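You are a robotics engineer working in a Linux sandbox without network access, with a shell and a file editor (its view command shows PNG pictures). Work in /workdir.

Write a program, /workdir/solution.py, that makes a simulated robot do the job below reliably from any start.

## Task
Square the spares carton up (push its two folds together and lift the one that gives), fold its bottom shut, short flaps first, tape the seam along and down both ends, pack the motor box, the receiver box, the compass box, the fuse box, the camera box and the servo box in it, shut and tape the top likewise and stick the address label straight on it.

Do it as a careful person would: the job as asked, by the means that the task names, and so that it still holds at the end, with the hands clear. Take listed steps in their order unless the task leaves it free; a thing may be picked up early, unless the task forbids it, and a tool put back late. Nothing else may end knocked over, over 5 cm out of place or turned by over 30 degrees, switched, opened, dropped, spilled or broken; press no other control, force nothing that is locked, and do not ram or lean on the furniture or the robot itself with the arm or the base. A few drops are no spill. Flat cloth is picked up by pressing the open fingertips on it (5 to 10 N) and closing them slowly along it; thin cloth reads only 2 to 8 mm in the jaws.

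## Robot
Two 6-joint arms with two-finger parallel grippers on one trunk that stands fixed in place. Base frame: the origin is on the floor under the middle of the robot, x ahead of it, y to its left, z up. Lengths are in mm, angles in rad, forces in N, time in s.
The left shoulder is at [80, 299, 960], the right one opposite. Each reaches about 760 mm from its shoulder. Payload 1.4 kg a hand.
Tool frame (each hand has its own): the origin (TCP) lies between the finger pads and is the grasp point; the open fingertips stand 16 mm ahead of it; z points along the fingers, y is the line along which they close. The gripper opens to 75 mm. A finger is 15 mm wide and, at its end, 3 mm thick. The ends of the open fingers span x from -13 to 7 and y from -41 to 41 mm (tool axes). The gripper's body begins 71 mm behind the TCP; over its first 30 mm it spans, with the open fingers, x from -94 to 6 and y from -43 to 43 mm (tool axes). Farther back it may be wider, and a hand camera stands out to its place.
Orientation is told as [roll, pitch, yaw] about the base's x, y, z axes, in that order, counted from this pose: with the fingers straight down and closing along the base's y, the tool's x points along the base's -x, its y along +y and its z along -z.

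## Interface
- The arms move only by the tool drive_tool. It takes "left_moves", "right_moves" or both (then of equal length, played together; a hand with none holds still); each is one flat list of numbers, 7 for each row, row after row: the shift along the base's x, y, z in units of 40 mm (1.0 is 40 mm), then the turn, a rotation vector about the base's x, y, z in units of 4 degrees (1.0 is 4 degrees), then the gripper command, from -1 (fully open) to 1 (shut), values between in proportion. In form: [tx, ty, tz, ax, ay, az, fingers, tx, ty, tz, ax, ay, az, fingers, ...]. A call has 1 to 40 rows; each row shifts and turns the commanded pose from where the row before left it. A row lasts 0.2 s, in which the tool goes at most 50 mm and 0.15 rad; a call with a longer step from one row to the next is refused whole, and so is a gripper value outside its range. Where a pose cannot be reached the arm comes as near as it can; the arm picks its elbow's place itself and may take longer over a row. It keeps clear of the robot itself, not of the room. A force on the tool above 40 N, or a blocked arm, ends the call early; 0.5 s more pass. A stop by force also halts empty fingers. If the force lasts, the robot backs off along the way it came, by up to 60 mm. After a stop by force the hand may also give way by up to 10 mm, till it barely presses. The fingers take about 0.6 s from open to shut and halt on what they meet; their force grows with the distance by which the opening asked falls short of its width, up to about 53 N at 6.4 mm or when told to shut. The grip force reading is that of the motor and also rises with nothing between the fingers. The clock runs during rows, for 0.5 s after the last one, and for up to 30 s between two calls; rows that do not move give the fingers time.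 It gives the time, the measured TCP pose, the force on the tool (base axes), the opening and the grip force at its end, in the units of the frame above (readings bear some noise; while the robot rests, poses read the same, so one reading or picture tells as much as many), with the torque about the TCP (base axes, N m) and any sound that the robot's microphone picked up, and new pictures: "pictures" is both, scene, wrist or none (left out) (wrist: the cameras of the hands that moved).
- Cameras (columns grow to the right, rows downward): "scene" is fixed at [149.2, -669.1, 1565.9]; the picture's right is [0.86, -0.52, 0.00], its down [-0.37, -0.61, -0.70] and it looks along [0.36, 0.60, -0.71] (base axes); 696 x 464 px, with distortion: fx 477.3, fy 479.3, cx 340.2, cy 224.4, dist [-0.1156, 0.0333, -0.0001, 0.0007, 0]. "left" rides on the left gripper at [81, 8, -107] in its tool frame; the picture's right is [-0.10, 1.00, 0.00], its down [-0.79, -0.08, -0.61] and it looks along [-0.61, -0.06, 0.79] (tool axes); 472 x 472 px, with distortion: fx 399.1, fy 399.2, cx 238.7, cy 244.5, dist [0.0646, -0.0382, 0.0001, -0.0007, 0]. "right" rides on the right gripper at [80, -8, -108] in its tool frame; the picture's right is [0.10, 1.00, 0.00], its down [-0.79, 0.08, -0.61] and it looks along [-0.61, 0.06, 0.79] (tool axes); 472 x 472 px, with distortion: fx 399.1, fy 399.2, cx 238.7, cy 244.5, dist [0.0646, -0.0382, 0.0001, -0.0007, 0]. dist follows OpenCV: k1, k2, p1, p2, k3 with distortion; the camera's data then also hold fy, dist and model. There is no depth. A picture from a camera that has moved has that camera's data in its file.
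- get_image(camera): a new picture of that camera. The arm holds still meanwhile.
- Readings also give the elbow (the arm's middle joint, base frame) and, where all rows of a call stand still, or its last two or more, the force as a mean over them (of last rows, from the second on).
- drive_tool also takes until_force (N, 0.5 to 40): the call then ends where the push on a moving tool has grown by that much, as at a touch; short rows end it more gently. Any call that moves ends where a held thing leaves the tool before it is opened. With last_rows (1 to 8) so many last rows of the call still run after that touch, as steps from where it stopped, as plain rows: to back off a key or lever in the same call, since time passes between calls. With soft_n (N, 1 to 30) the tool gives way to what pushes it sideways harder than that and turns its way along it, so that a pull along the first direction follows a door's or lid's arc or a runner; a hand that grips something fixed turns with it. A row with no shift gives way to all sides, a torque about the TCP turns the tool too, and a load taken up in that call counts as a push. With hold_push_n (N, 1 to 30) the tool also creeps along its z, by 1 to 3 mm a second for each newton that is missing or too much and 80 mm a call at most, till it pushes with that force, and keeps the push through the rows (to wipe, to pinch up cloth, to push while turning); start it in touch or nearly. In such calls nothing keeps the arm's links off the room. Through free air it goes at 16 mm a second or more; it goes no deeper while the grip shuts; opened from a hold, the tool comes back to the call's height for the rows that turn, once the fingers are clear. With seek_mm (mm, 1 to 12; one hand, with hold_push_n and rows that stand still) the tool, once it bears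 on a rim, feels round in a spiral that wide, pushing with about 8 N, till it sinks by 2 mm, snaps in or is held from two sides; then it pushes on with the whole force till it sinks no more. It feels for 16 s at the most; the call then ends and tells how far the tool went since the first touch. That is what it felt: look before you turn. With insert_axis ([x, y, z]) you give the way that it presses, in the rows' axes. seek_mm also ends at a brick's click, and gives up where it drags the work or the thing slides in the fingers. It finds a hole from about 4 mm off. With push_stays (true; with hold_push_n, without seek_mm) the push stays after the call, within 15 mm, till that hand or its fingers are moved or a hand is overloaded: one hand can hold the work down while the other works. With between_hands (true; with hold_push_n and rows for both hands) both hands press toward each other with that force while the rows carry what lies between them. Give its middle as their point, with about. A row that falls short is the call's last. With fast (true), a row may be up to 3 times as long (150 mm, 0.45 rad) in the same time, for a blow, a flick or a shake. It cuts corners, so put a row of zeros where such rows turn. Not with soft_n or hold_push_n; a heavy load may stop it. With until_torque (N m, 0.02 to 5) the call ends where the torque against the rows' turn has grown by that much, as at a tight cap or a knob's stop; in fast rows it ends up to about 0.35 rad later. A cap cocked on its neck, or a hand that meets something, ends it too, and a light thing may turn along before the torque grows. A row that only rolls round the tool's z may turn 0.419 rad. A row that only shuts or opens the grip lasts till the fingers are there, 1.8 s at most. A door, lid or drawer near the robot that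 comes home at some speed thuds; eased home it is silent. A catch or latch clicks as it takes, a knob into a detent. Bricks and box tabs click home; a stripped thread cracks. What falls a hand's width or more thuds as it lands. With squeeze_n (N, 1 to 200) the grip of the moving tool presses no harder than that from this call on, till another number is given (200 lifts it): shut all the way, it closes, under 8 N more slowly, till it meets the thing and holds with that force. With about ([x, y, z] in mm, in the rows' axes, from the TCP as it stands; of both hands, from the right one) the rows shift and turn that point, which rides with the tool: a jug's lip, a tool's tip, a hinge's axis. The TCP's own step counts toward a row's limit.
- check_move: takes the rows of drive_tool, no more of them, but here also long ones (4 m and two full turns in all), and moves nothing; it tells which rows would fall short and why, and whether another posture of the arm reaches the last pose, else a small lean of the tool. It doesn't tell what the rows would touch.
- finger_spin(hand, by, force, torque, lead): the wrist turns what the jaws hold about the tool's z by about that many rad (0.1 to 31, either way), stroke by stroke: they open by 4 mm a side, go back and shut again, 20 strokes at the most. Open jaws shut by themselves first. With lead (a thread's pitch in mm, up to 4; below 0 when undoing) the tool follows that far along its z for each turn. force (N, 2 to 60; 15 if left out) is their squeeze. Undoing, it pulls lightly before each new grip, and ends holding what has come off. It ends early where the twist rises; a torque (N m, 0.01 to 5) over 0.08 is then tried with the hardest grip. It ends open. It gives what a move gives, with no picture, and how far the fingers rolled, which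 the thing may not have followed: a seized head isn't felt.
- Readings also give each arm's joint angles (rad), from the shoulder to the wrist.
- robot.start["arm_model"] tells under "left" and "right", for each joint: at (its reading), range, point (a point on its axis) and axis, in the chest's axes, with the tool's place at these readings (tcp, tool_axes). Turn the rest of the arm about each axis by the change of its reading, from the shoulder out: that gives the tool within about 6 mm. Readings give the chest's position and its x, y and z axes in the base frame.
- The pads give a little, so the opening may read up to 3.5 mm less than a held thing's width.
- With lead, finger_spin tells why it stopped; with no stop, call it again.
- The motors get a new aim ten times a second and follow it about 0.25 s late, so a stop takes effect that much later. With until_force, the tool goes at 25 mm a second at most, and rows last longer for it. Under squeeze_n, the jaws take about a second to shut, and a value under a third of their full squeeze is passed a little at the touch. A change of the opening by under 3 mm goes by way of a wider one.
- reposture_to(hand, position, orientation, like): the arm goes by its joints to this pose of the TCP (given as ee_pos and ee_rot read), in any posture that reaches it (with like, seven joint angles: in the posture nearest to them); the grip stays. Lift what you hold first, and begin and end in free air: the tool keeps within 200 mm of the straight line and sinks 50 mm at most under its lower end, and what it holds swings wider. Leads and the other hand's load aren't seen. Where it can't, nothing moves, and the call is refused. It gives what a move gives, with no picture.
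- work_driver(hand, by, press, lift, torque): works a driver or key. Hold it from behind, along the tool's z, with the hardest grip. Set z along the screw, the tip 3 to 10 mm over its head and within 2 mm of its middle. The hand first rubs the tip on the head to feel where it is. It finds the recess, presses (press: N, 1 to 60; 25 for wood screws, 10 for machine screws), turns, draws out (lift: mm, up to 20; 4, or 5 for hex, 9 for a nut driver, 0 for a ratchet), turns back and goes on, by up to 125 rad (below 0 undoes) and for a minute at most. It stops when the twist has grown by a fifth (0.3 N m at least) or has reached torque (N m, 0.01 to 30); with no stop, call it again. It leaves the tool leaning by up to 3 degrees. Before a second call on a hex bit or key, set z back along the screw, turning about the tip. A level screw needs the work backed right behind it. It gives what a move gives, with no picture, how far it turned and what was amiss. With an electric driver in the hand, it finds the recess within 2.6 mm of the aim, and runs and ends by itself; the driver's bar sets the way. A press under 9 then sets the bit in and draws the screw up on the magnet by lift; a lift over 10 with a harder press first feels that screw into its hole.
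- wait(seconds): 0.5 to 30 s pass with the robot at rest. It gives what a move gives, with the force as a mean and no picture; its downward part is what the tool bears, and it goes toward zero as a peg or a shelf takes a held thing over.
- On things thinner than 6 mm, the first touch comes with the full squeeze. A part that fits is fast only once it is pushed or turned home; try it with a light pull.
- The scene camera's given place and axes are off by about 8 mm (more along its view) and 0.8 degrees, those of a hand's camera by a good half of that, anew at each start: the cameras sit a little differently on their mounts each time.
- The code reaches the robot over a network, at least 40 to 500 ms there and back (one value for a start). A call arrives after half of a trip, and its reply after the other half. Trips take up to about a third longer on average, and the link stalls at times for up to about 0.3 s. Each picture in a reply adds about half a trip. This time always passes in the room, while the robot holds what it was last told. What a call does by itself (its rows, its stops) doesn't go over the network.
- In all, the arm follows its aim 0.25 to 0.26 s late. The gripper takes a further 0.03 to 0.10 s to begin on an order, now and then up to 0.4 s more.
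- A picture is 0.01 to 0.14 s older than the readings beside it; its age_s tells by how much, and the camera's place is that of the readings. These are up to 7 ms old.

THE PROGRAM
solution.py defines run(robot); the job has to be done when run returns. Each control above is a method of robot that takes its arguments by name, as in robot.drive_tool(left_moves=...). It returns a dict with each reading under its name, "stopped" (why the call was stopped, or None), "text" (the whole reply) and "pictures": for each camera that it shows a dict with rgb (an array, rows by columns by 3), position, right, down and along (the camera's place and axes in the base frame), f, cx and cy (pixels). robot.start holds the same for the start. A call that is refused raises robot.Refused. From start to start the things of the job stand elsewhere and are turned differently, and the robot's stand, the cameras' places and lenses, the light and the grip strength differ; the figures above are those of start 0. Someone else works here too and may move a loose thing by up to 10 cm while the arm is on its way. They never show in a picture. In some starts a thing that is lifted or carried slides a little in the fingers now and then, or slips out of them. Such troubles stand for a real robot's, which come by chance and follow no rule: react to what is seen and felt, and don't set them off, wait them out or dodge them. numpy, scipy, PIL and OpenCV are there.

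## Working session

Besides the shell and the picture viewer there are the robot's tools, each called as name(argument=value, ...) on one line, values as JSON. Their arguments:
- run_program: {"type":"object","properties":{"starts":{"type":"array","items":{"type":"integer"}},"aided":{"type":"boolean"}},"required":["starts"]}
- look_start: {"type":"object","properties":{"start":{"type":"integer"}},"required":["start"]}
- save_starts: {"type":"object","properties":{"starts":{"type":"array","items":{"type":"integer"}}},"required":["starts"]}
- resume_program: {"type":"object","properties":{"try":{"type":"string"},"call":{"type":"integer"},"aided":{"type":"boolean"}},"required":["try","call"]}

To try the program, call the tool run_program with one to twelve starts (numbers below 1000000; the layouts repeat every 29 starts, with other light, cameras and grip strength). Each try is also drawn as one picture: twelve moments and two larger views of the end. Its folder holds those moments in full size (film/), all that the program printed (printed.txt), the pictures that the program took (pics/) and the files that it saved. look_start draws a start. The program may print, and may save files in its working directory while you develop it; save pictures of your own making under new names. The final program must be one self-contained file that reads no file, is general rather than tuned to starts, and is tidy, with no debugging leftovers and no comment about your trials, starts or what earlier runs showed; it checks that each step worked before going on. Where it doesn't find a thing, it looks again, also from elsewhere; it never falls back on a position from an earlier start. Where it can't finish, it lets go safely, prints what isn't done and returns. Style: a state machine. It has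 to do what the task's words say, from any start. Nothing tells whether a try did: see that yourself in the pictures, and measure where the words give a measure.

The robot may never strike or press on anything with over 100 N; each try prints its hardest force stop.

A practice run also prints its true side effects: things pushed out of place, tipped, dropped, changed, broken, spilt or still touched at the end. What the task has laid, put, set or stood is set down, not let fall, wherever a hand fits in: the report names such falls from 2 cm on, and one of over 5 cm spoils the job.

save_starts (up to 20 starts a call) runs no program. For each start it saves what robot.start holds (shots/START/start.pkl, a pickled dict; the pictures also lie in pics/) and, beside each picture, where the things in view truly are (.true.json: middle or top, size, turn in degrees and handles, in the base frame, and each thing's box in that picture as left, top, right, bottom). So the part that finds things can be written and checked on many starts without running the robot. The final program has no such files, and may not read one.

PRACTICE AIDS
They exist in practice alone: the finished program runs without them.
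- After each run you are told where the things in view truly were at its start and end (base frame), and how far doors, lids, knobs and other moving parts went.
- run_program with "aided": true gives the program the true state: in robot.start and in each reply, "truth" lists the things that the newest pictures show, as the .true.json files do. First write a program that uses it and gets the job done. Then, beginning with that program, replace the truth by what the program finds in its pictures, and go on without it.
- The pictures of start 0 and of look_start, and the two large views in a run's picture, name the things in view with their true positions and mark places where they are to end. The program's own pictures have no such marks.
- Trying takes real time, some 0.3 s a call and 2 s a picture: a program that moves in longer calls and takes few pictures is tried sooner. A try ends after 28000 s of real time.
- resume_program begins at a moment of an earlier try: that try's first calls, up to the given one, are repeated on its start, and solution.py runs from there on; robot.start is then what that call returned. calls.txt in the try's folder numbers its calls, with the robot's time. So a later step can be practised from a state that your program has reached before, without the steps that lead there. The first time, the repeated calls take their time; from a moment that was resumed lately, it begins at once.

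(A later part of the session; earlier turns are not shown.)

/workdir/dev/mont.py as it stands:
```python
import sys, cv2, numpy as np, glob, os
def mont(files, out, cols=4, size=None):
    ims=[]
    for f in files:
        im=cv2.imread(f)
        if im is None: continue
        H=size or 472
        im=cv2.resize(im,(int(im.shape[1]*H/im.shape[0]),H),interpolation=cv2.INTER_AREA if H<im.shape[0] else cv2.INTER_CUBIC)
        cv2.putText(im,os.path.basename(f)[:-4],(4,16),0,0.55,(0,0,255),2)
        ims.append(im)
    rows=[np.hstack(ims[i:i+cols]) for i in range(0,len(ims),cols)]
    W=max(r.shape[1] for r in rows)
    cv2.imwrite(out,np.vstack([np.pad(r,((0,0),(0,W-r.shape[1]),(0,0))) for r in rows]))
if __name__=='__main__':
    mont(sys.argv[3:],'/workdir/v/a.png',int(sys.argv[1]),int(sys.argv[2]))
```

View /workdir/v/a.png

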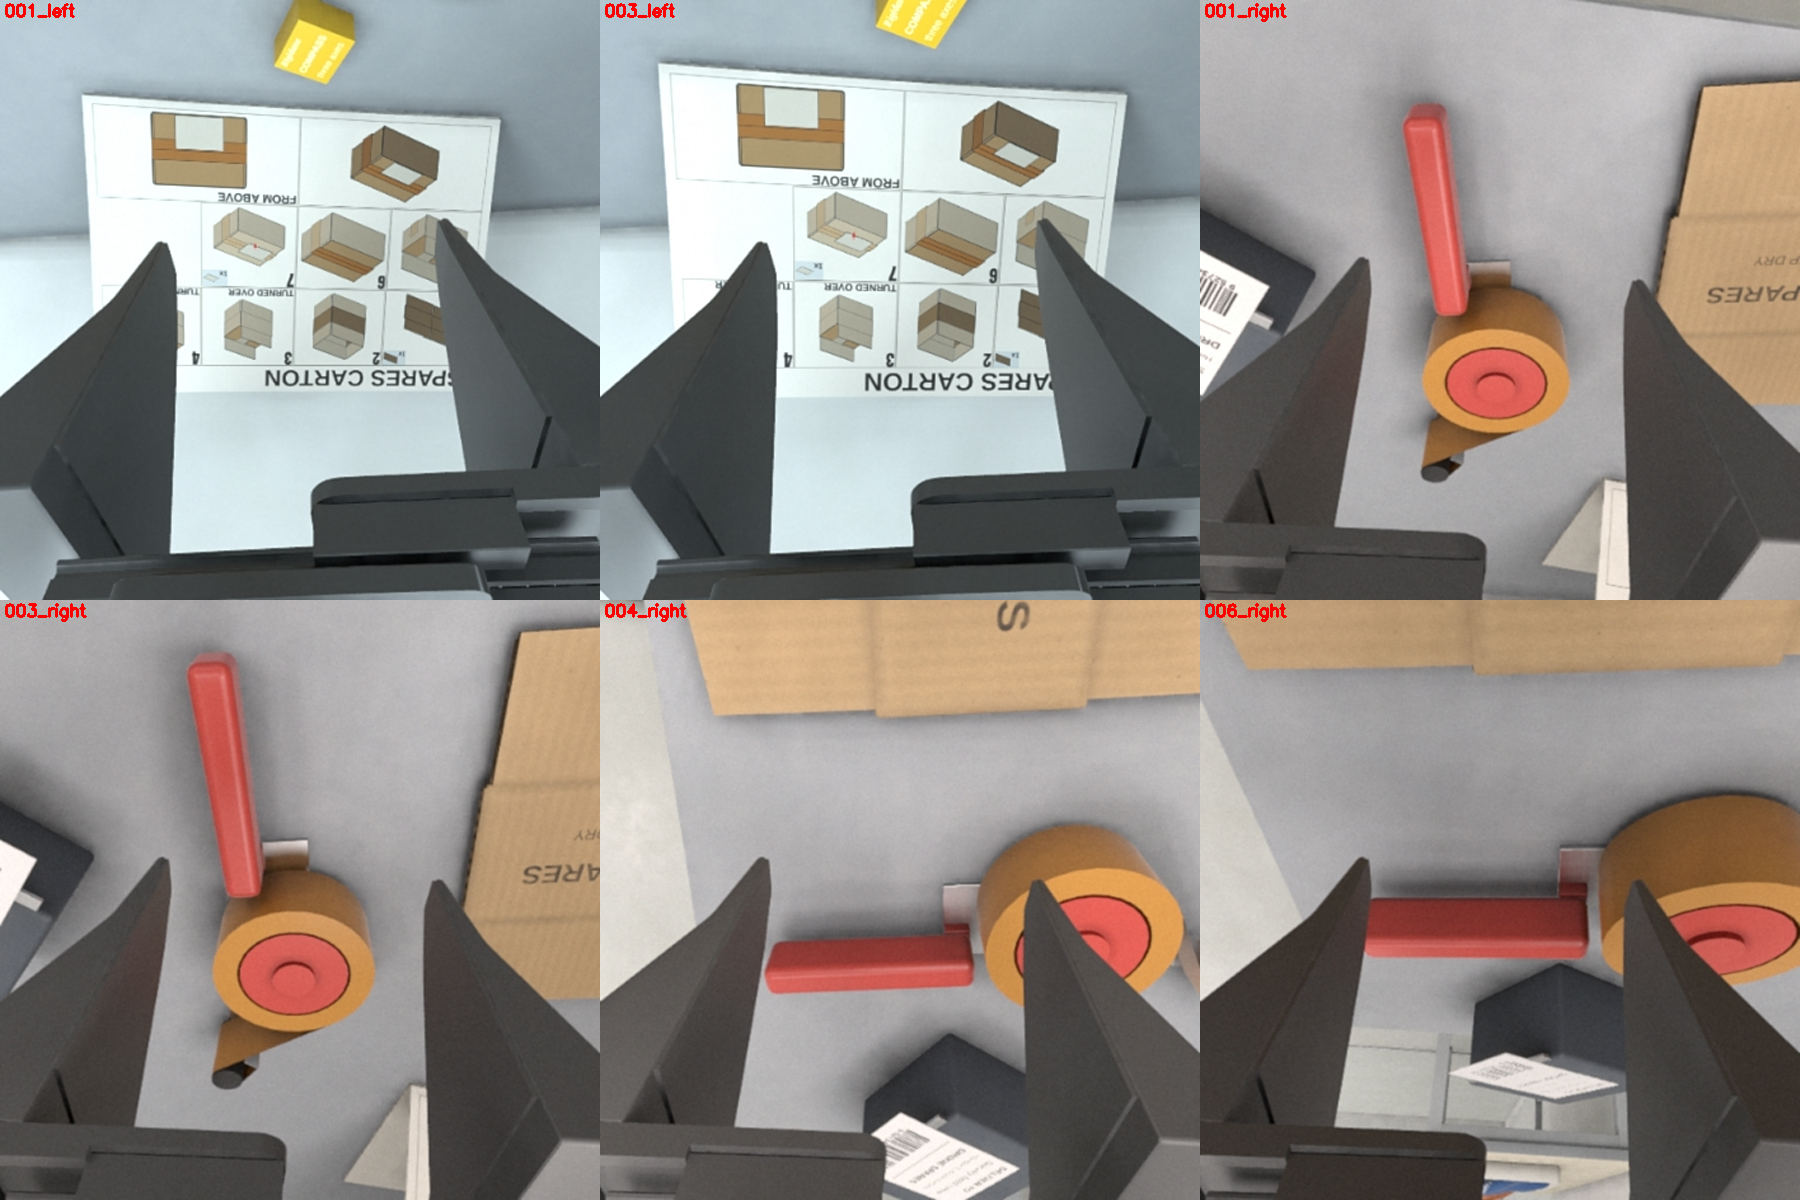

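```bash
cd /workdir; cat > dev/base.py <<'EOF'
import numpy as np, pickle, time, cv2
from scipy.spatial.transform import Rotation as Rot
np.set_printoptions(precision=2, suppress=True, linewidth=200)
X, Y, Z = np.eye(3)
DOWN = np.diag([-1.0, 1.0, -1.0])
SIDE = {'left': 1.0, 'right': -1.0}
rad = np.radians; deg = np.degrees
def V(*a): return np.array(a, float)
def rpy2R(rpy): return Rot.from_euler('xyz', rpy).as_matrix() @ DOWN
def R2rpy(R): return Rot.from_matrix(R @ DOWN).as_euler('xyz')
def rotv(v): return Rot.from_rotvec(v).as_matrix()
def logR(R): return Rot.from_matrix(R).as_rotvec()
def Rx(a): c,s=np.cos(a),np.sin(a); return np.array([[1,0,0],[0,c,-s],[0,s,c]])
def Ry(a): c,s=np.cos(a),np.sin(a); return np.array([[c,0,s],[0,1,0],[-s,0,c]])
def Rz(a): c,s=np.cos(a),np.sin(a); return np.array([[c,-s,0],[s,c,0],[0,0,1]])
def unit(v):
    v = np.asarray(v, float); return v / np.linalg.norm(v)
def frame(z, x):
    z = unit(z); x = np.asarray(x, float); x = unit(x - z * (x @ z))
    return np.column_stack([x, np.cross(z, x), z])
def ypr(yaw=0, pitch=0, roll=0):
    """degrees; pitch>0 raises the fingers toward the yaw direction; roll about the tool's z"""
    return Rz(rad(yaw)) @ Ry(-rad(pitch)) @ DOWN @ Rz(rad(roll))
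# joints: yaw, shoulder, elbow, wrist pitch, wrist yaw (0 = straight), roll
QLO = V(-2.55, -1.536, 0.035, -1.536, -1.536, -2.059)
QHI = V(2.55, 2.059, 3.054, 1.536, 1.536, 2.059)
TOOL0 = np.array([[0, 0, 1], [0, 1, 0], [-1, 0, 0.]])
def qread(h, a):
    s = -SIDE[h]
    return V(s*a[0], a[1], a[3], a[4], -s*(a[5]-np.pi/2), s*a[6])
def fk(h, q, full=False):
    b = V(60, 300*SIDE[h], 960); R1 = Rz(q[0])
    p2 = b + R1 @ V(20, 0, 0); R2 = R1 @ Ry(q[1])
    p3 = p2 + R2 @ V(0, 0, 264); R3 = R2 @ Ry(q[2]-np.pi/2)
    p4 = p3 + R3 @ V(245, 0, 60); R4 = R3 @ Ry(q[3])
    p5 = p4 + R4 @ V(74, 0, 0); R5 = R4 @ Rz(q[4])
    R6 = R5 @ Rx(q[5]); p = p5 + R6 @ V(166.35, 0, -44)
    if full: return p, R6 @ TOOL0, np.array([b,p2,p3,p4,p5,p5]), np.array([Z,R1[:,1],R1[:,1],R1[:,1],R4[:,2],R5[:,0]])
    return p, R6 @ TOOL0
def ik(h, p, R):
    w = p - 166.35*R[:,2] - 44*R[:,0] - V(60, 300*SIDE[h], 960)
    q1 = np.arctan2(w[1], w[0]); M = Rz(-q1) @ R @ TOOL0.T
    q5 = np.arcsin(np.clip(M[1,0],-1,1)); phi = np.arctan2(-M[2,0], M[0,0]); q6 = np.arctan2(-M[1,2], M[1,1])
    if phi < -2: phi += 2*np.pi
    r = np.hypot(w[0], w[1]) - 20 - 74*np.cos(phi); z = w[2] + 74*np.sin(phi)
    L1, L2 = 264., np.hypot(245, 60); d = np.hypot(r, z)
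    c = (d*d - L1*L1 - L2*L2)/(2*L1*L2)
    bend = np.arccos(np.clip(c,-1,1))
    q2 = np.arctan2(r, z) - np.arctan2(L2*np.sin(bend), L1+L2*np.cos(bend))
    q3 = bend + np.arctan2(60,245)
    q = V(q1, q2, q3, phi - q2 - q3 + np.pi/2, q5, q6)
    margin = min((q-QLO).min(), (QHI-q).min(), (L1+L2-d-4)/100)
    return q, margin
class Bot:
    def __init__(s, robot, verbose=True):
        s.robot = robot; s.r = robot.start; s.n = 0; s.log=[]; s.verbose=verbose
        s.cmd = {h: s.pose(h) for h in SIDE}
        s.grip = {h: (1.0 if s.r[h+'_grip_force']>3 else float(np.clip(1-s.r[h+'_width']/37.5,-1,1))) for h in SIDE}
        s.truth={}; s.keep(s.r,'start')
    def pose(s, h): return np.array(s.r[h+'_ee_pos'],float), rpy2R(s.r[h+'_ee_rot'])
    def q(s,h): return qread(h, s.r[h+'_joint angles'])
    def force(s,h): return np.array(s.r[h+'_ft_force'])
    def keep(s, r, tag=''):
        s.r = {**s.r, **r} if 'left_ee_pos' not in r else r
        for t in r.get('truth') or []: s.truth[t['name'].replace('spares carton','C')] = dict(t, n=s.n)
        s.log.append(dict({k:v for k,v in r.items() if k!='pictures'}, tag=tag, n=s.n, cmd=dict(s.cmd), pictures={c:{k:v for k,v in P.items() if k!='rgb'} for c,P in (r.get('pictures') or {}).items()}))
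        for c,P in (r.get('pictures') or {}).items(): cv2.imwrite(f'p{s.n:03d}_{c}.png', np.ascontiguousarray(P['rgb'][:,:,::-1]))
        pickle.dump(s.log, open('log.pkl','wb'))
    def show(s, hands, tag=''):
        r = s.r
        extra = [l for l in r['text'].split('\n') if not l.startswith(('clock','left_','right_','chest','left joints','right joints'))]
        out=f"#{s.n} {tag} t={r['clock']}"
        for h in hands:
            p,R = s.pose(h)
            out+=f" | {h[0].upper()} p={p.round(1)} e={(p-s.cmd[h][0]).round(1)} eR={deg(logR(R@s.cmd[h][1].T)).round(1)} F={s.force(h)} w={r[h+'_width']} g={r[h+'_grip_force']}"
        print(out, ' '.join(extra), flush=True)
    def angles(s):
        o=[]
        for k,t in s.truth.items():
            if t['n']!=s.n: continue
            if 'now' in t: o.append(''.join(w[:2] for w in k.split()[1:])+f"={t['now']:.0f}")
            elif k in('C','C inside','red tape gun','address label'): o.append(f"{k}:{t.get('centre',t.get('top'))} y{t['yaw']} t{t.get('tilt')}")
        print('      truth', ' '.join(sorted(o)))
    def play(s, paths, pics='none', tag='', **kw):
        """paths: hand -> list of (p, R, grip)"""
        N = max(len(v) for v in paths.values())
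        paths = {h: list(v) + [v[-1]]*(N-len(v)) for h, v in paths.items()}
        for h,v in paths.items():
            m=[ik(h,p,R)[1] for p,R,g in v]
            if min(m)<0: i=int(np.argmin(m)); print('  !! unreachable',h,i,v[i][0],ik(h,*v[i][:2]))
        for a in range(0, N, 40):
            args = {}
            for h, v in paths.items():
                p0, R0 = s.cmd[h]; rows = []
                for p, R, g in v[a:a+40]:
                    rows += list((p-p0)/40) + list(deg(logR(R@R0.T))/4) + [g]
                    p0, R0 = p, R
                args[h+'_moves'] = [float(x) for x in rows]; s.cmd[h] = (p0, R0); s.grip[h] = g
            r = s.robot.drive_tool(pictures=pics if a+40>=N else 'none', **args, **kw); s.n += 1
            s.keep(r,tag); s.show(paths, tag)
            if r.get('pictures'): s.angles()
            if r['stopped'] or 'out of reach' in r['text']:
                for h in paths: s.cmd[h] = s.pose(h)
                break
        return r
    def line(s, h, p=None, R=None, g=None, v=30., w=0.12, start=None):
        p0, R0 = (start or s.cmd[h])[:2]; p = p0 if p is None else np.array(p,float); R = R0 if R is None else R
        g = (start[2] if start else s.grip[h]) if g is None else g
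        rv = logR(R@R0.T); n = int(max(np.linalg.norm(p-p0)/v, np.linalg.norm(rv)/w))+1
        return [(p0+(p-p0)*t, rotv(rv*t)@R0, g) for t in np.arange(1,n+1)/n]
    def via(s,h,pts,**kw):
        out=[]
        for pt in pts: out+=s.line(h,*pt,start=out[-1] if out else None,**kw)
        return out
    def joint(s, h, p, R, g=None, v=40., w=0.13):
        g = s.grip[h] if g is None else g
        q0 = np.clip(ik(h,*s.cmd[h])[0],QLO,QHI); q1,m = ik(h,np.array(p,float),R)
        if m<0: print('  !! unreachable goal',h,p,q1,m); q1=np.clip(q1,QLO+.01,QHI-.01); q1[2]=max(q1[2],0.5)
        P=[fk(h,q0+(q1-q0)*t) for t in np.linspace(0,1,21)]
        n=int(20*max(max(np.linalg.norm(a[0]-b[0])/v, np.linalg.norm(logR(a[1]@b[1].T))/w) for a,b in zip(P,P[1:])))+1
        return [(*fk(h,q0+(q1-q0)*t), g) for t in np.arange(1,n+1)/n]
    def go(s, h, p=None, R=None, g=None, v=30., w=0.12, hold=0, **kw):
        l=s.line(h,p,R,g,v,w); return s.play({h: l+[l[-1]]*hold}, **kw)
    def jgo(s, h, p, R, g=None, hold=0, **kw):
        l=s.joint(h,p,R,g); return s.play({h: l+[l[-1]]*hold}, **kw)
    def pic(s, *cams):
        for c in cams:
            r = s.robot.get_image(camera=c); s.n += 1; s.keep(r,'pic'); print(f'#{s.n} pic {c}'); s.angles()
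        return r
CAMP={'left':V(81,8,-107),'right':V(80,-8,-108)}
CAMD={'left':unit([-.61,-.06,.79]),'right':unit([-.61,.06,.79])}
def view(h, target, dist, R):
    """TCP place from which the hand's camera sees the target above the fingers"""
    d=unit(CAMD[h]+0.25*V(.79,0,.61))
    return np.array(target,float)-R@(CAMP[h]+dist*d)
EOF
cat > solution.py <<'EOF'
import sys; sys.path.insert(0,'/workdir/dev')
from base import *
def run(robot):
    b=Bot(robot)
    for h in SIDE: print(b.q(h), ik(h,*b.pose(h)))
    b.jgo('right',[420,-270,900],ypr(0,0),g=1,pics='wrist')
    # does a call start from the commanded or the measured pose?
    for i in range(4):
        b.go('right',b.cmd['right'][0]+[1,0,0])
    b.go('right',hold=5)
    b.go('right',hold=5)
    b.jgo('right',[600,-200,850],ypr(-30,20),g=-1,pics='wrist')
    b.jgo('right',[620,-180,800],ypr(-60,20),pics='wrist')
    b.jgo('right',[630,-250,860],ypr(0,30),pics='wrist')
    b.jgo('right',[635,-280,830],ypr(0,30),pics='wrist')
    b.jgo('right',[635,-320,830],ypr(80,20),pics='wrist')
    b.jgo('right',[650,-335,790],ypr(90,30),pics='wrist')
    b.jgo('right',[650,-335,850],ypr(90,30))
    b.jgo('right',[440,-300,900],ypr(10,0))
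    b.jgo('left',[680,120,960],ypr(0,60),pics='wrist')
    b.jgo('left',[680,20,960],ypr(0,60),pics='wrist')
    b.jgo('left',[680,20,880],ypr(0,60),pics='wrist')
    b.jgo('left',[400,300,1000],ypr(0,30))
    r=b.pic('scene'); print(r.keys(), r['text'])
    print(b.truth.get('red tape gun'),b.truth.get('label feeder'))
    b.jgo('right',[450,-100,950],ypr(0,0))
    R=ypr(-90,70)
    b.jgo('left',view('left',[470,-100,1000],300,R)+[0,0,-0],R,pics='both')
    b.jgo('right',[450,-100,950],ypr(-60,0)); b.pic('left')
    b.jgo('right',[450,-100,950],ypr(90,0)); b.pic('left')
    b.jgo('right',[450,-100,950],ypr(90,0),g=1,hold=3); b.pic('left','right')
    b.jgo('right',[450,-100,950],ypr(0,0),g=1,hold=3); b.pic('left')
EOF
python3 -c "
import sys; sys.path.insert(0,'dev')
from base import *
for p,R in [([600,-200,850],ypr(-30,20)),([620,-180,800],ypr(-60,20)),([635,-320,830],ypr(80,20)),([650,-335,790],ypr(90,30)),([450,-100,950],ypr(-60,0))]: print(ik('right',V(*p),R))
for p,R in [([680,20,960],ypr(0,60)),([680,20,880],ypr(0,60))]: print(ik('left',V(*p),R))
for a in [(-90,70),(-90,90),(-90,100),(-80,110)]:
  R=ypr(*a); p=view('left',[470,-100,1000],300,R); print(p,ik('left',p,R), R@CAMD['left'])
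for a in [(-90,70,180),(-80,60,180),(-70,90,90),(-110,90,-90)]:
  R=ypr(*a); p=view('left',[470,-100,1000],300,R); print(p,ik('left',p,R), R@CAMD['left'])
"
```

```text
(array([ 0.2 ,  1.25,  0.35,  1.27, -0.23,  0.69]), np.float64(-0.03162048660993491))
(array([ 0.24,  1.41,  0.24,  1.38, -0.33,  1.27]), np.float64(-0.3495362379495407))
(array([-0.06,  1.36,  0.24,  1.5 ,  0.35, -1.45]), np.float64(-0.5006536221098077))
(array([-0.13,  1.45,  0.24,  1.53,  0.52, -1.73]), np.float64(-0.7307841611831429))
(array([0.37, 0.71, 0.98, 1.45, 0.  , 1.42]), np.float64(0.08501331384622146))
(array([-0.51,  1.21,  0.33,  0.62,  0.44, -0.27]), np.float64(-0.03481250196559472))
(array([-0.51,  1.13,  0.8 ,  0.23,  0.44, -0.27]), np.float64(0.15827545433081242))
[ 479.47   70.64 1020.51] (array([-0.21,  0.47,  1.38,  0.77, -1.17,  1.02]), np.float64(0.36886098197532924)) [-0.06 -0.95  0.3 ]
[479.47  67.36 960.91] (array([-0.16,  0.59,  1.98, -1.  , -1.41,  0.  ]), np.float64(0.12193820179723591)) [-0.06 -0.79  0.61]
[479.47  58.03 932.45] (array([-0.17,  0.98,  1.83, -2.06, -1.33, -0.8 ]), np.float64(-0.5273553604918644)) [-0.06 -0.67  0.74]
[454.33  43.36 906.03] (array([-0.24,  1.08,  2.03, -2.28, -1.04, -0.67]), np.float64(-0.7443544561232764)) [ 0.03 -0.54  0.84]
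[ 460.53   43.9  1093.97] (array([-0.21,  0.4 ,  1.53,  0.7 , -1.17, -2.12]), np.float64(-0.0657317952840506)) [ 0.06 -0.53 -0.84]
[ 438.9    21.85 1117.53] (array([-0.32,  0.19,  1.62,  0.65, -0.87, -2.39]), np.float64(-0.33061609668773606)) [ 0.12 -0.36 -0.92]
[ 449.49   70.64 1009.47] (array([-0.29,  0.25,  2.52, -1.2 , -0.93,  1.57]), np.float64(0.33776517187626354)) [-0.3  -0.95 -0.06]
[490.51  70.64 990.53] (array([-0.17,  1.52,  0.24,  2.95, -1.39,  1.57]), np.float64(-1.4171239595980025)) [ 0.3  -0.95  0.06]
```

```bash
cd /workdir; cat > solution.py <<'EOF'
import sys; sys.path.insert(0,'/workdir/dev')
from base import *
def run(robot):
    b=Bot(robot)
    for h in SIDE: print(b.q(h), ik(h,*b.pose(h)))
    b.jgo('right',[420,-270,900],ypr(0,0),g=1,pics='wrist')
    for i in range(4):
        b.go('right',b.cmd['right'][0]+[1,0,0])
    b.go('right',hold=5)
    b.go('right',hold=5)
    b.jgo('right',[560,-200,850],ypr(-30,20),g=-1,pics='wrist')
    b.jgo('right',[590,-190,800],ypr(-60,20),pics='wrist')
    b.jgo('right',[630,-250,860],ypr(0,35),pics='wrist')
    b.jgo('right',[635,-280,825],ypr(0,35),pics='wrist')
    b.jgo('right',[660,-310,830],ypr(0,30,-90),pics='wrist')
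    b.jgo('right',[690,-310,800],ypr(0,40,-110),pics='wrist')
    b.jgo('right',[690,-310,850],ypr(0,40,-110))
    b.jgo('right',[690,-250,850],ypr(0,40,110))
    b.jgo('right',[690,-240,800],ypr(0,40,110),pics='wrist')
    b.jgo('right',[690,-240,860],ypr(0,40,110))
    b.jgo('right',[440,-300,900],ypr(10,0))
    b.jgo('left',[660,120,960],ypr(0,60),pics='wrist')
    b.jgo('left',[660,20,960],ypr(0,60),pics='wrist')
    b.jgo('left',[660,20,880],ypr(0,60),pics='wrist')
    b.jgo('left',[400,300,1000],ypr(0,30))
    r=b.pic('scene'); print(r.keys(), r['text'])
    print(b.truth.get('red tape gun'),b.truth.get('label feeder'))
    b.jgo('right',[450,-100,950],ypr(0,0))
    R=ypr(-90,70)
    b.jgo('left',view('left',[470,-100,1000],300,R)+[0,0,-0],R,pics='both')
    b.jgo('right',[450,-100,950],ypr(-60,0)); b.pic('left')
    b.jgo('right',[450,-100,950],ypr(90,0)); b.pic('left')
    b.jgo('right',[450,-100,950],ypr(90,0),g=1,hold=3); b.pic('left','right')
    b.jgo('right',[450,-100,950],ypr(0,0),g=1,hold=3); b.pic('left')
EOF
```

```text
(no output)
```

run_program(starts=[0], aided=true)

```text
start 0: the program ran to its end; ended at 61 s after 34 calls; force stops 0; side effects: spares tape gun was pushed out of place; picture: runs/004_start0/film.png
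truly, at the start (base frame, mm): spares carton middle [465.0, 122.0, 742.0], turned -81.0 degrees; motor box middle [559.0, 411.0, 759.0], turned -7.0 degrees; spares carton inside top [421.0, 115.0, 823.0], turned -81.0 degrees; receiver box middle [473.0, 306.0, 752.0], turned -152.0 degrees; compass box middle [708.0, 99.0, 754.0], turned 151.0 degrees; fuse box middle [570.0, 327.0, 753.0], turned 9.0 degrees; camera box middle [689.0, 471.0, 758.0], turned 60.0 degrees; servo box middle [639.0, 235.0, 754.0], turned -5.0 degrees; address label middle [529.0, -457.0, 815.0], turned -121.0 degrees; spares carton back bottom flap middle [401.0, -51.0, 751.0], turned to 0.0 degrees (shut 90.0, open 0.0); spares carton right bottom flap middle [410.0, -80.0, 745.0], turned to -0.0 degrees (shut 90.0, open 0.0); spares carton left bottom flap middle [374.0, 137.0, 748.0], turned to 0.0 degrees (shut 90.0, open 0.0); spares carton left wall middle [460.0, 151.0, 748.0], turned to 2.0 degrees (shut 90.0, open 0.0); spares carton front bottom flap middle [375.0, 107.0, 742.0], turned to 0.0 degrees (shut 90.0, open 0.0); spares carton left top flap middle [547.0, 166.0, 748.0], turned to 0.0 degrees (shut 90.0, open 0.0); spares carton back wall middle [491.0, -36.0, 751.0], turned to 178.0 degrees (shut 90.0, open 0.0)
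truly, at the end (base frame, mm): compass box middle [708.0, 99.0, 754.0], turned 151.0 degrees; servo box middle [639.0, 235.0, 754.0], turned -5.0 degrees; address label middle [529.0, -457.0, 815.0], turned -121.0 degrees; spares carton back wall middle [491.0, -36.0, 751.0], turned to 178.0 degrees (shut 90.0, open 0.0); spares carton right wall middle [496.0, -66.0, 745.0], turned to 2.0 degrees (shut 90.0, open 0.0); spares carton back bottom flap middle [401.0, -51.0, 751.0], turned to 0.0 degrees (shut 90.0, open 0.0); spares carton right bottom flap middle [410.0, -80.0, 745.0], turned to -0.0 degrees (shut 90.0, open 0.0); spares carton right top flap middle [583.0, -51.0, 745.0], turned to -0.0 degrees (shut 90.0, open 0.0); spares carton back top flap middle [582.0, -21.0, 751.0], turned to 0.0 degrees (shut 90.0, open 0.0); spares carton left wall middle [460.0, 151.0, 748.0], turned to 2.0 degrees (shut 90.0, open 0.0); spares carton front bottom flap middle [375.0, 107.0, 742.0], turned to 0.0 degrees (shut 90.0, open 0.0); spares carton left top flap middle [547.0, 166.0, 748.0], turned to 0.0 degrees (shut 90.0, open 0.0); spares carton front top flap middle [556.0, 137.0, 742.0], turned to 0.0 degrees (shut 90.0, open 0.0); red tape gun middle [652.0, -288.0, 769.0], turned -2.0 degrees; label feeder middle [551.0, -471.0, 777.0], turned -121.0 degrees
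truly, parts that move: spares carton back bottom flap turns from 90 (shut) to 0 (open) degrees: 0 at the start, 0 to 0 on the way, 0 at the end; spares carton right bottom flap turns from 90 (shut) to 0 (open) degrees: -0 at the start, -0 to -0 on the way, -0 at the end; spares carton left bottom flap turns from 90 (shut) to 0 (open) degrees: 0 at the start, 0 to 0 on the way, 0 at the end; spares carton left wall turns from 90 (shut) to 0 (open) degrees: 2 at the start, 2 to 2 on the way, 2 at the end; spares carton front bottom flap turns from 90 (shut) to 0 (open) degrees: 0 at the start, 0 to 0 on the way, 0 at the end; spares carton left top flap turns from 90 (shut) to 0 (open) degrees: 0 at the start, 0 to 0 on the way, 0 at the end; spares carton back wall turns from 90 (shut) to 0 (open) degrees: 178 at the start, 178 to 178 on the way, 178 at the end; spares carton right wall turns from 90 (shut) to 0 (open) degrees: 2 at the start, 2 to 2 on the way, 2 at the end
pic scene
      truth address label:[529.0, -457.0, 815.0] y-121.0 t0 babofl=0 batofl=0 bawa=178 red tape gun:[652.0, -288.0, 769.0] y-2.0 t0
dict_keys(['stopped', 'text', 'taken', 'truth', 'pictures']) taken
{'name': 'red tape gun', 'centre': [652.0, -288.0, 769.0], 'size': [307.0, 125.0, 58.0], 'yaw': -2.0, 'tilt': 0, 'foot_top_z': [740.0, 798.0], 'handles': [[558.0, -302.0, 769.0]], 'n': 23} {'name': 'label feeder', 'centre': [551.0, -471.0, 777.0], 'size': [120.0, 118.0, 75.0], 'yaw': -121.0, 'tilt': 0, 'foot_top_z': [740.0, 815.0], 'n': 23}
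  !! unreachable goal right [450, -100, 950] [0.43 0.99 0.48 1.67 0.   0.43] -0.13825863901825253
#24  t=44.2 | R p=[479.1 -88.8 944. ] e=[-0.6 -2.5  2. ] eR=[ 0.  -0.2  0.2] F=[3.1 1.  0.8] w=74.9 g=0.2 
#25  t=47.6 | L p=[ 479.8   72.4 1021.4] e=[0.3 1.8 0.9] eR=[0.2 0.1 0.2] F=[-2.2  0.  -1.9] w=74.9 g=0.1 
      truth address label:[529.0, -457.0, 815.0] y-121.0 t0 babofl=0 batofl=0 bawa=178 frtofl=0 letofl=0 lewa=2 red tape gun:[652.0, -288.0, 769.0] y-2.0 t0 ribofl=-0 ritofl=-0 riwa=2
#26  t=50.1 | R p=[449.9 -98.9 948. ] e=[-0.1  1.1 -2. ] eR=[-0.1  0.2  0.6] F=[ 1.1 -0.1  1.2] w=74.9 g=0.0 
#27 pic left
      truth address label:[529.0, -457.0, 815.0] y-121.0 t0 babofl=0 batofl=0 bawa=178 frtofl=0 letofl=0 lewa=2 red tape gun:[652.0, -288.0, 769.0] y-2.0 t0 ribofl=-0 ritofl=-0 riwa=2
#28  t=55.0 | R p=[ 450.  -100.3  951.5] e=[ 0.  -0.3  1.5] eR=[-0.  -0.4 -0.3] F=[-3.6 -2.  -1.2] w=74.9 g=0.0 
#29 pic left
      truth address label:[529.0, -457.0, 815.0] y-121.0 t0 babofl=0 batofl=0 bawa=178 frtofl=0 letofl=0 lewa=2 red tape gun:[652.0, -288.0, 769.0] y-2.0 t0 ribofl=-0 ritofl=-0 riwa=2
#30  t=56.9 | R p=[450.  -99.8 951.2] e=[0.  0.2 1.2] eR=[-0.  -0.3 -0.1] F=[-1.1 -0.3  0.3] w=0.0 g=37.9 
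#31 pic left
      truth address label:[529.0, -457.0, 815.0] y-121.0 t0 babofl=0 batofl=0 bawa=178 frtofl=0 letofl=0 lewa=2 red tape gun:[652.0, -288.0, 769.0] y-2.0 t0 ribofl=-0 ritofl=-0 riwa=2
#32 pic right
      truth address label:[529.0, -457.0, 815.0] y-121.0 t0 babofl=0 batofl=0 bawa=178 frtofl=0 lebofl=0 letofl=0 lewa=2 ribofl=-0 ritofl=-0 riwa=2
  !! unreachable goal right [450, -100, 950] [0.43 0.99 0.48 1.67 0.   0.43] -0.13825863901825253
#33  t=60.9 | R p=[477.3 -85.9 943.1] e=[-2.4  0.4  1.1] eR=[-0.2 -0.1  0.6] F=[-0.1 -0.1 -1.3] w=0.0 g=38.1 
#34 pic left
      truth address label:[529.0, -457.0, 815.0] y-121.0 t0 babofl=0 batofl=0 bawa=178 frbofl=0 frtofl=0 letofl=0 lewa=2 ribofl=-0 ritofl=-0 riwa=2
```

```bash
cd /workdir; grep -v truth runs/004_start0/printed.txt | head -30 | cut -c1-200; python3 dev/mont.py 4 500 runs/004_start0/p0{01,08,09,10,11,12,13,16}_right.png runs/004_start0/p0{19,20,25,27,29,31,34}_left.png runs/004_start0/p032_right.png
```

```text
[-0.03  0.34  1.52  1.28  0.   -0.03] (array([-0.03,  0.34,  1.52,  1.28,  0.  , -0.03]), np.float64(0.25806778712741285))
[ 0.78  0.32  1.55  1.27 -0.    0.78] (array([ 0.78,  0.32,  1.55,  1.27, -0.  ,  0.78]), np.float64(0.2666723217538185))
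#1  t=2.2 | R p=[ 417.4 -271.4  901.6] e=[-2.6 -1.4  1.6] eR=[-0.3 -0.1  0.1] F=[-2.  -0.9 -1. ] w=0.0 g=36.1 
#2  t=3.0 | R p=[ 418.8 -271.5  901.2] e=[-2.2 -1.5  1.2] eR=[-0.4 -0.2 -0. ] F=[-3.  -0.2 -0.8] w=0.0 g=36.3 
#3  t=3.8 | R p=[ 420.9 -272.   900.9] e=[-1.1 -2.   0.9] eR=[-0.4 -0.3 -0.1] F=[-0.6  0.  -0.1] w=0.0 g=36.5 
#4  t=4.5 | R p=[ 422.4 -271.1  901.5] e=[-0.6 -1.1  1.5] eR=[-0.4 -0.4 -0. ] F=[-0.8 -0.3  0.4] w=0.0 g=36.0 
#5  t=5.3 | R p=[ 422.7 -271.3  901.3] e=[-1.3 -1.3  1.3] eR=[-0.4 -0.4 -0. ] F=[-1.7  0.4  0. ] w=0.0 g=36.5 
#6  t=7.1 | R p=[ 422.8 -271.6  901.3] e=[-1.2 -1.6  1.3] eR=[-0.4 -0.4 -0. ] F=[-0.3 -0.6  0.1] w=0.0 g=36.7 
#7  t=8.8 | R p=[ 422.9 -271.6  901.3] e=[-1.1 -1.6  1.3] eR=[-0.4 -0.4 -0. ] F=[-1.  -0.1 -0.8] w=0.0 g=36.4 
#8  t=10.9 | R p=[ 557.9 -201.9  851.1] e=[-2.1 -1.9  1.1] eR=[0.3 0.3 0.3] F=[ 0.1 -0.4 -0.7] w=74.9 g=0.0 
  !! unreachable goal right [590, -190, 800] [ 0.23  1.37  0.3   1.36 -0.33  1.26] -0.03729067122367951
#9  t=12.5 | R p=[ 563.6 -198.2  798.6] e=[18.4  2.4 45.4] eR=[-0.2 -5.8  1.4] F=[-0.9 -0.4 10.8] w=74.9 g=0.1 
#10  t=15.2 | R p=[ 629.  -248.3  855.7] e=[-1.   1.7 -4.3] eR=[-0.1  0.4 -0.1] F=[-2.7 -1.5  0.2] w=74.9 g=0.0 
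#11  t=16.2 | R p=[ 636.2 -279.1  829.2] e=[1.2 0.9 4.2] eR=[-0.1 -0.3 -0.2] F=[0.2 0.4 0.9] w=74.9 g=0.1 
#12  t=19.4 | R p=[ 660.8 -311.2  834.4] e=[ 0.8 -1.2  4.4] eR=[ 0.4 -0.7 -0.3] F=[1.1 0.1 0.6] w=74.9 g=0.1 
#13  t=20.8 | R p=[ 702.4 -308.7  832.6] e=[12.4  1.3 32.6] eR=[ 0.2 -4.2 -0.2] F=[-1.8  1.1  3.5] w=74.9 g=0.0 
#14  t=21.8 | R p=[ 686.4 -309.9  838.9] e=[ -3.6   0.1 -11.1] eR=[-0.3  1.   0. ] F=[ 1.9  1.2 -0.9] w=74.9 g=0.0 
#15  t=28.4 | R p=[ 689.7 -249.   850.7] e=[-0.3  1.   0.7] eR=[-0.3  0.1  0.3] F=[-3.4 -0.4  1. ] w=74.9 g=0.2 
#16  t=29.4 | R p=[ 702.7 -238.9  829.1] e=[12.7  1.1 29.1] eR=[ 0.6 -3.7  0.4] F=[-1.1 -0.3  3.7] w=74.9 g=0.0 
#17  t=30.4 | R p=[ 688.2 -241.   849.6] e=[ -1.8  -1.  -10.4] eR=[0.2 1.  0.1] F=[ 0.3  0.2 -1. ] w=74.9 g=0.1 
#18  t=34.5 | R p=[ 439.5 -299.1  897.6] e=[-0.5  0.9 -2.4] eR=[-0.2 -0.  -0.3] F=[ 3.   0.  -0.5] w=74.9 g=0.1 
#19  t=37.1 | L p=[657.3 122.4 958. ] e=[-2.7  2.4 -2. ] eR=[ 0.3  0.7 -0.1] F=[-3.4  2.3 -1.7] w=74.9 g=0.0 
#20  t=38.3 | L p=[660.6  22.1 961.7] e=[0.6 2.1 1.7] eR=[ 0.   0.  -0.1] F=[-4.4  1.8 -1.1] w=74.9 g=0.0 
#21  t=39.6 | L p=[660.   19.3 884.4] e=[ 0.  -0.7  4.4] eR=[-0.1 -0.2 -0.3] F=[ 0.6 -0.4  0.7] w=74.9 g=0.0 
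#22  t=42.4 | L p=[401.9 298.5 999.5] e=[ 1.9 -1.5 -0.5] eR=[ 0.  -0.4  0.1] F=[ 0.8 -0.8  0.6] w=74.9 g=0.0 
#23 pic scene
{'name': 'red tape gun', 'centre': [652.0, -288.0, 769.0], 'size': [307.0, 125.0, 58.0], 'yaw': -2.0, 'tilt': 0, 'foot_top_z': [740.0, 798.0], 'handles': [[558.0, -302.0, 769.0]], 'n': 23} {'name': 'l
  !! unreachable goal right [450, -100, 950] [0.43 0.99 0.48 1.67 0.   0.43] -0.13825863901825253
#24  t=44.2 | R p=[479.1 -88.8 944. ] e=[-0.6 -2.5  2. ] eR=[ 0.  -0.2  0.2] F=[3.1 1.  0.8] w=74.9 g=0.2 
#25  t=47.6 | L p=[ 479.8   72.4 1021.4] e=[0.3 1.8 0.9] eR=[0.2 0.1 0.2] F=[-2.2  0.  -1.9] w=74.9 g=0.1 
```

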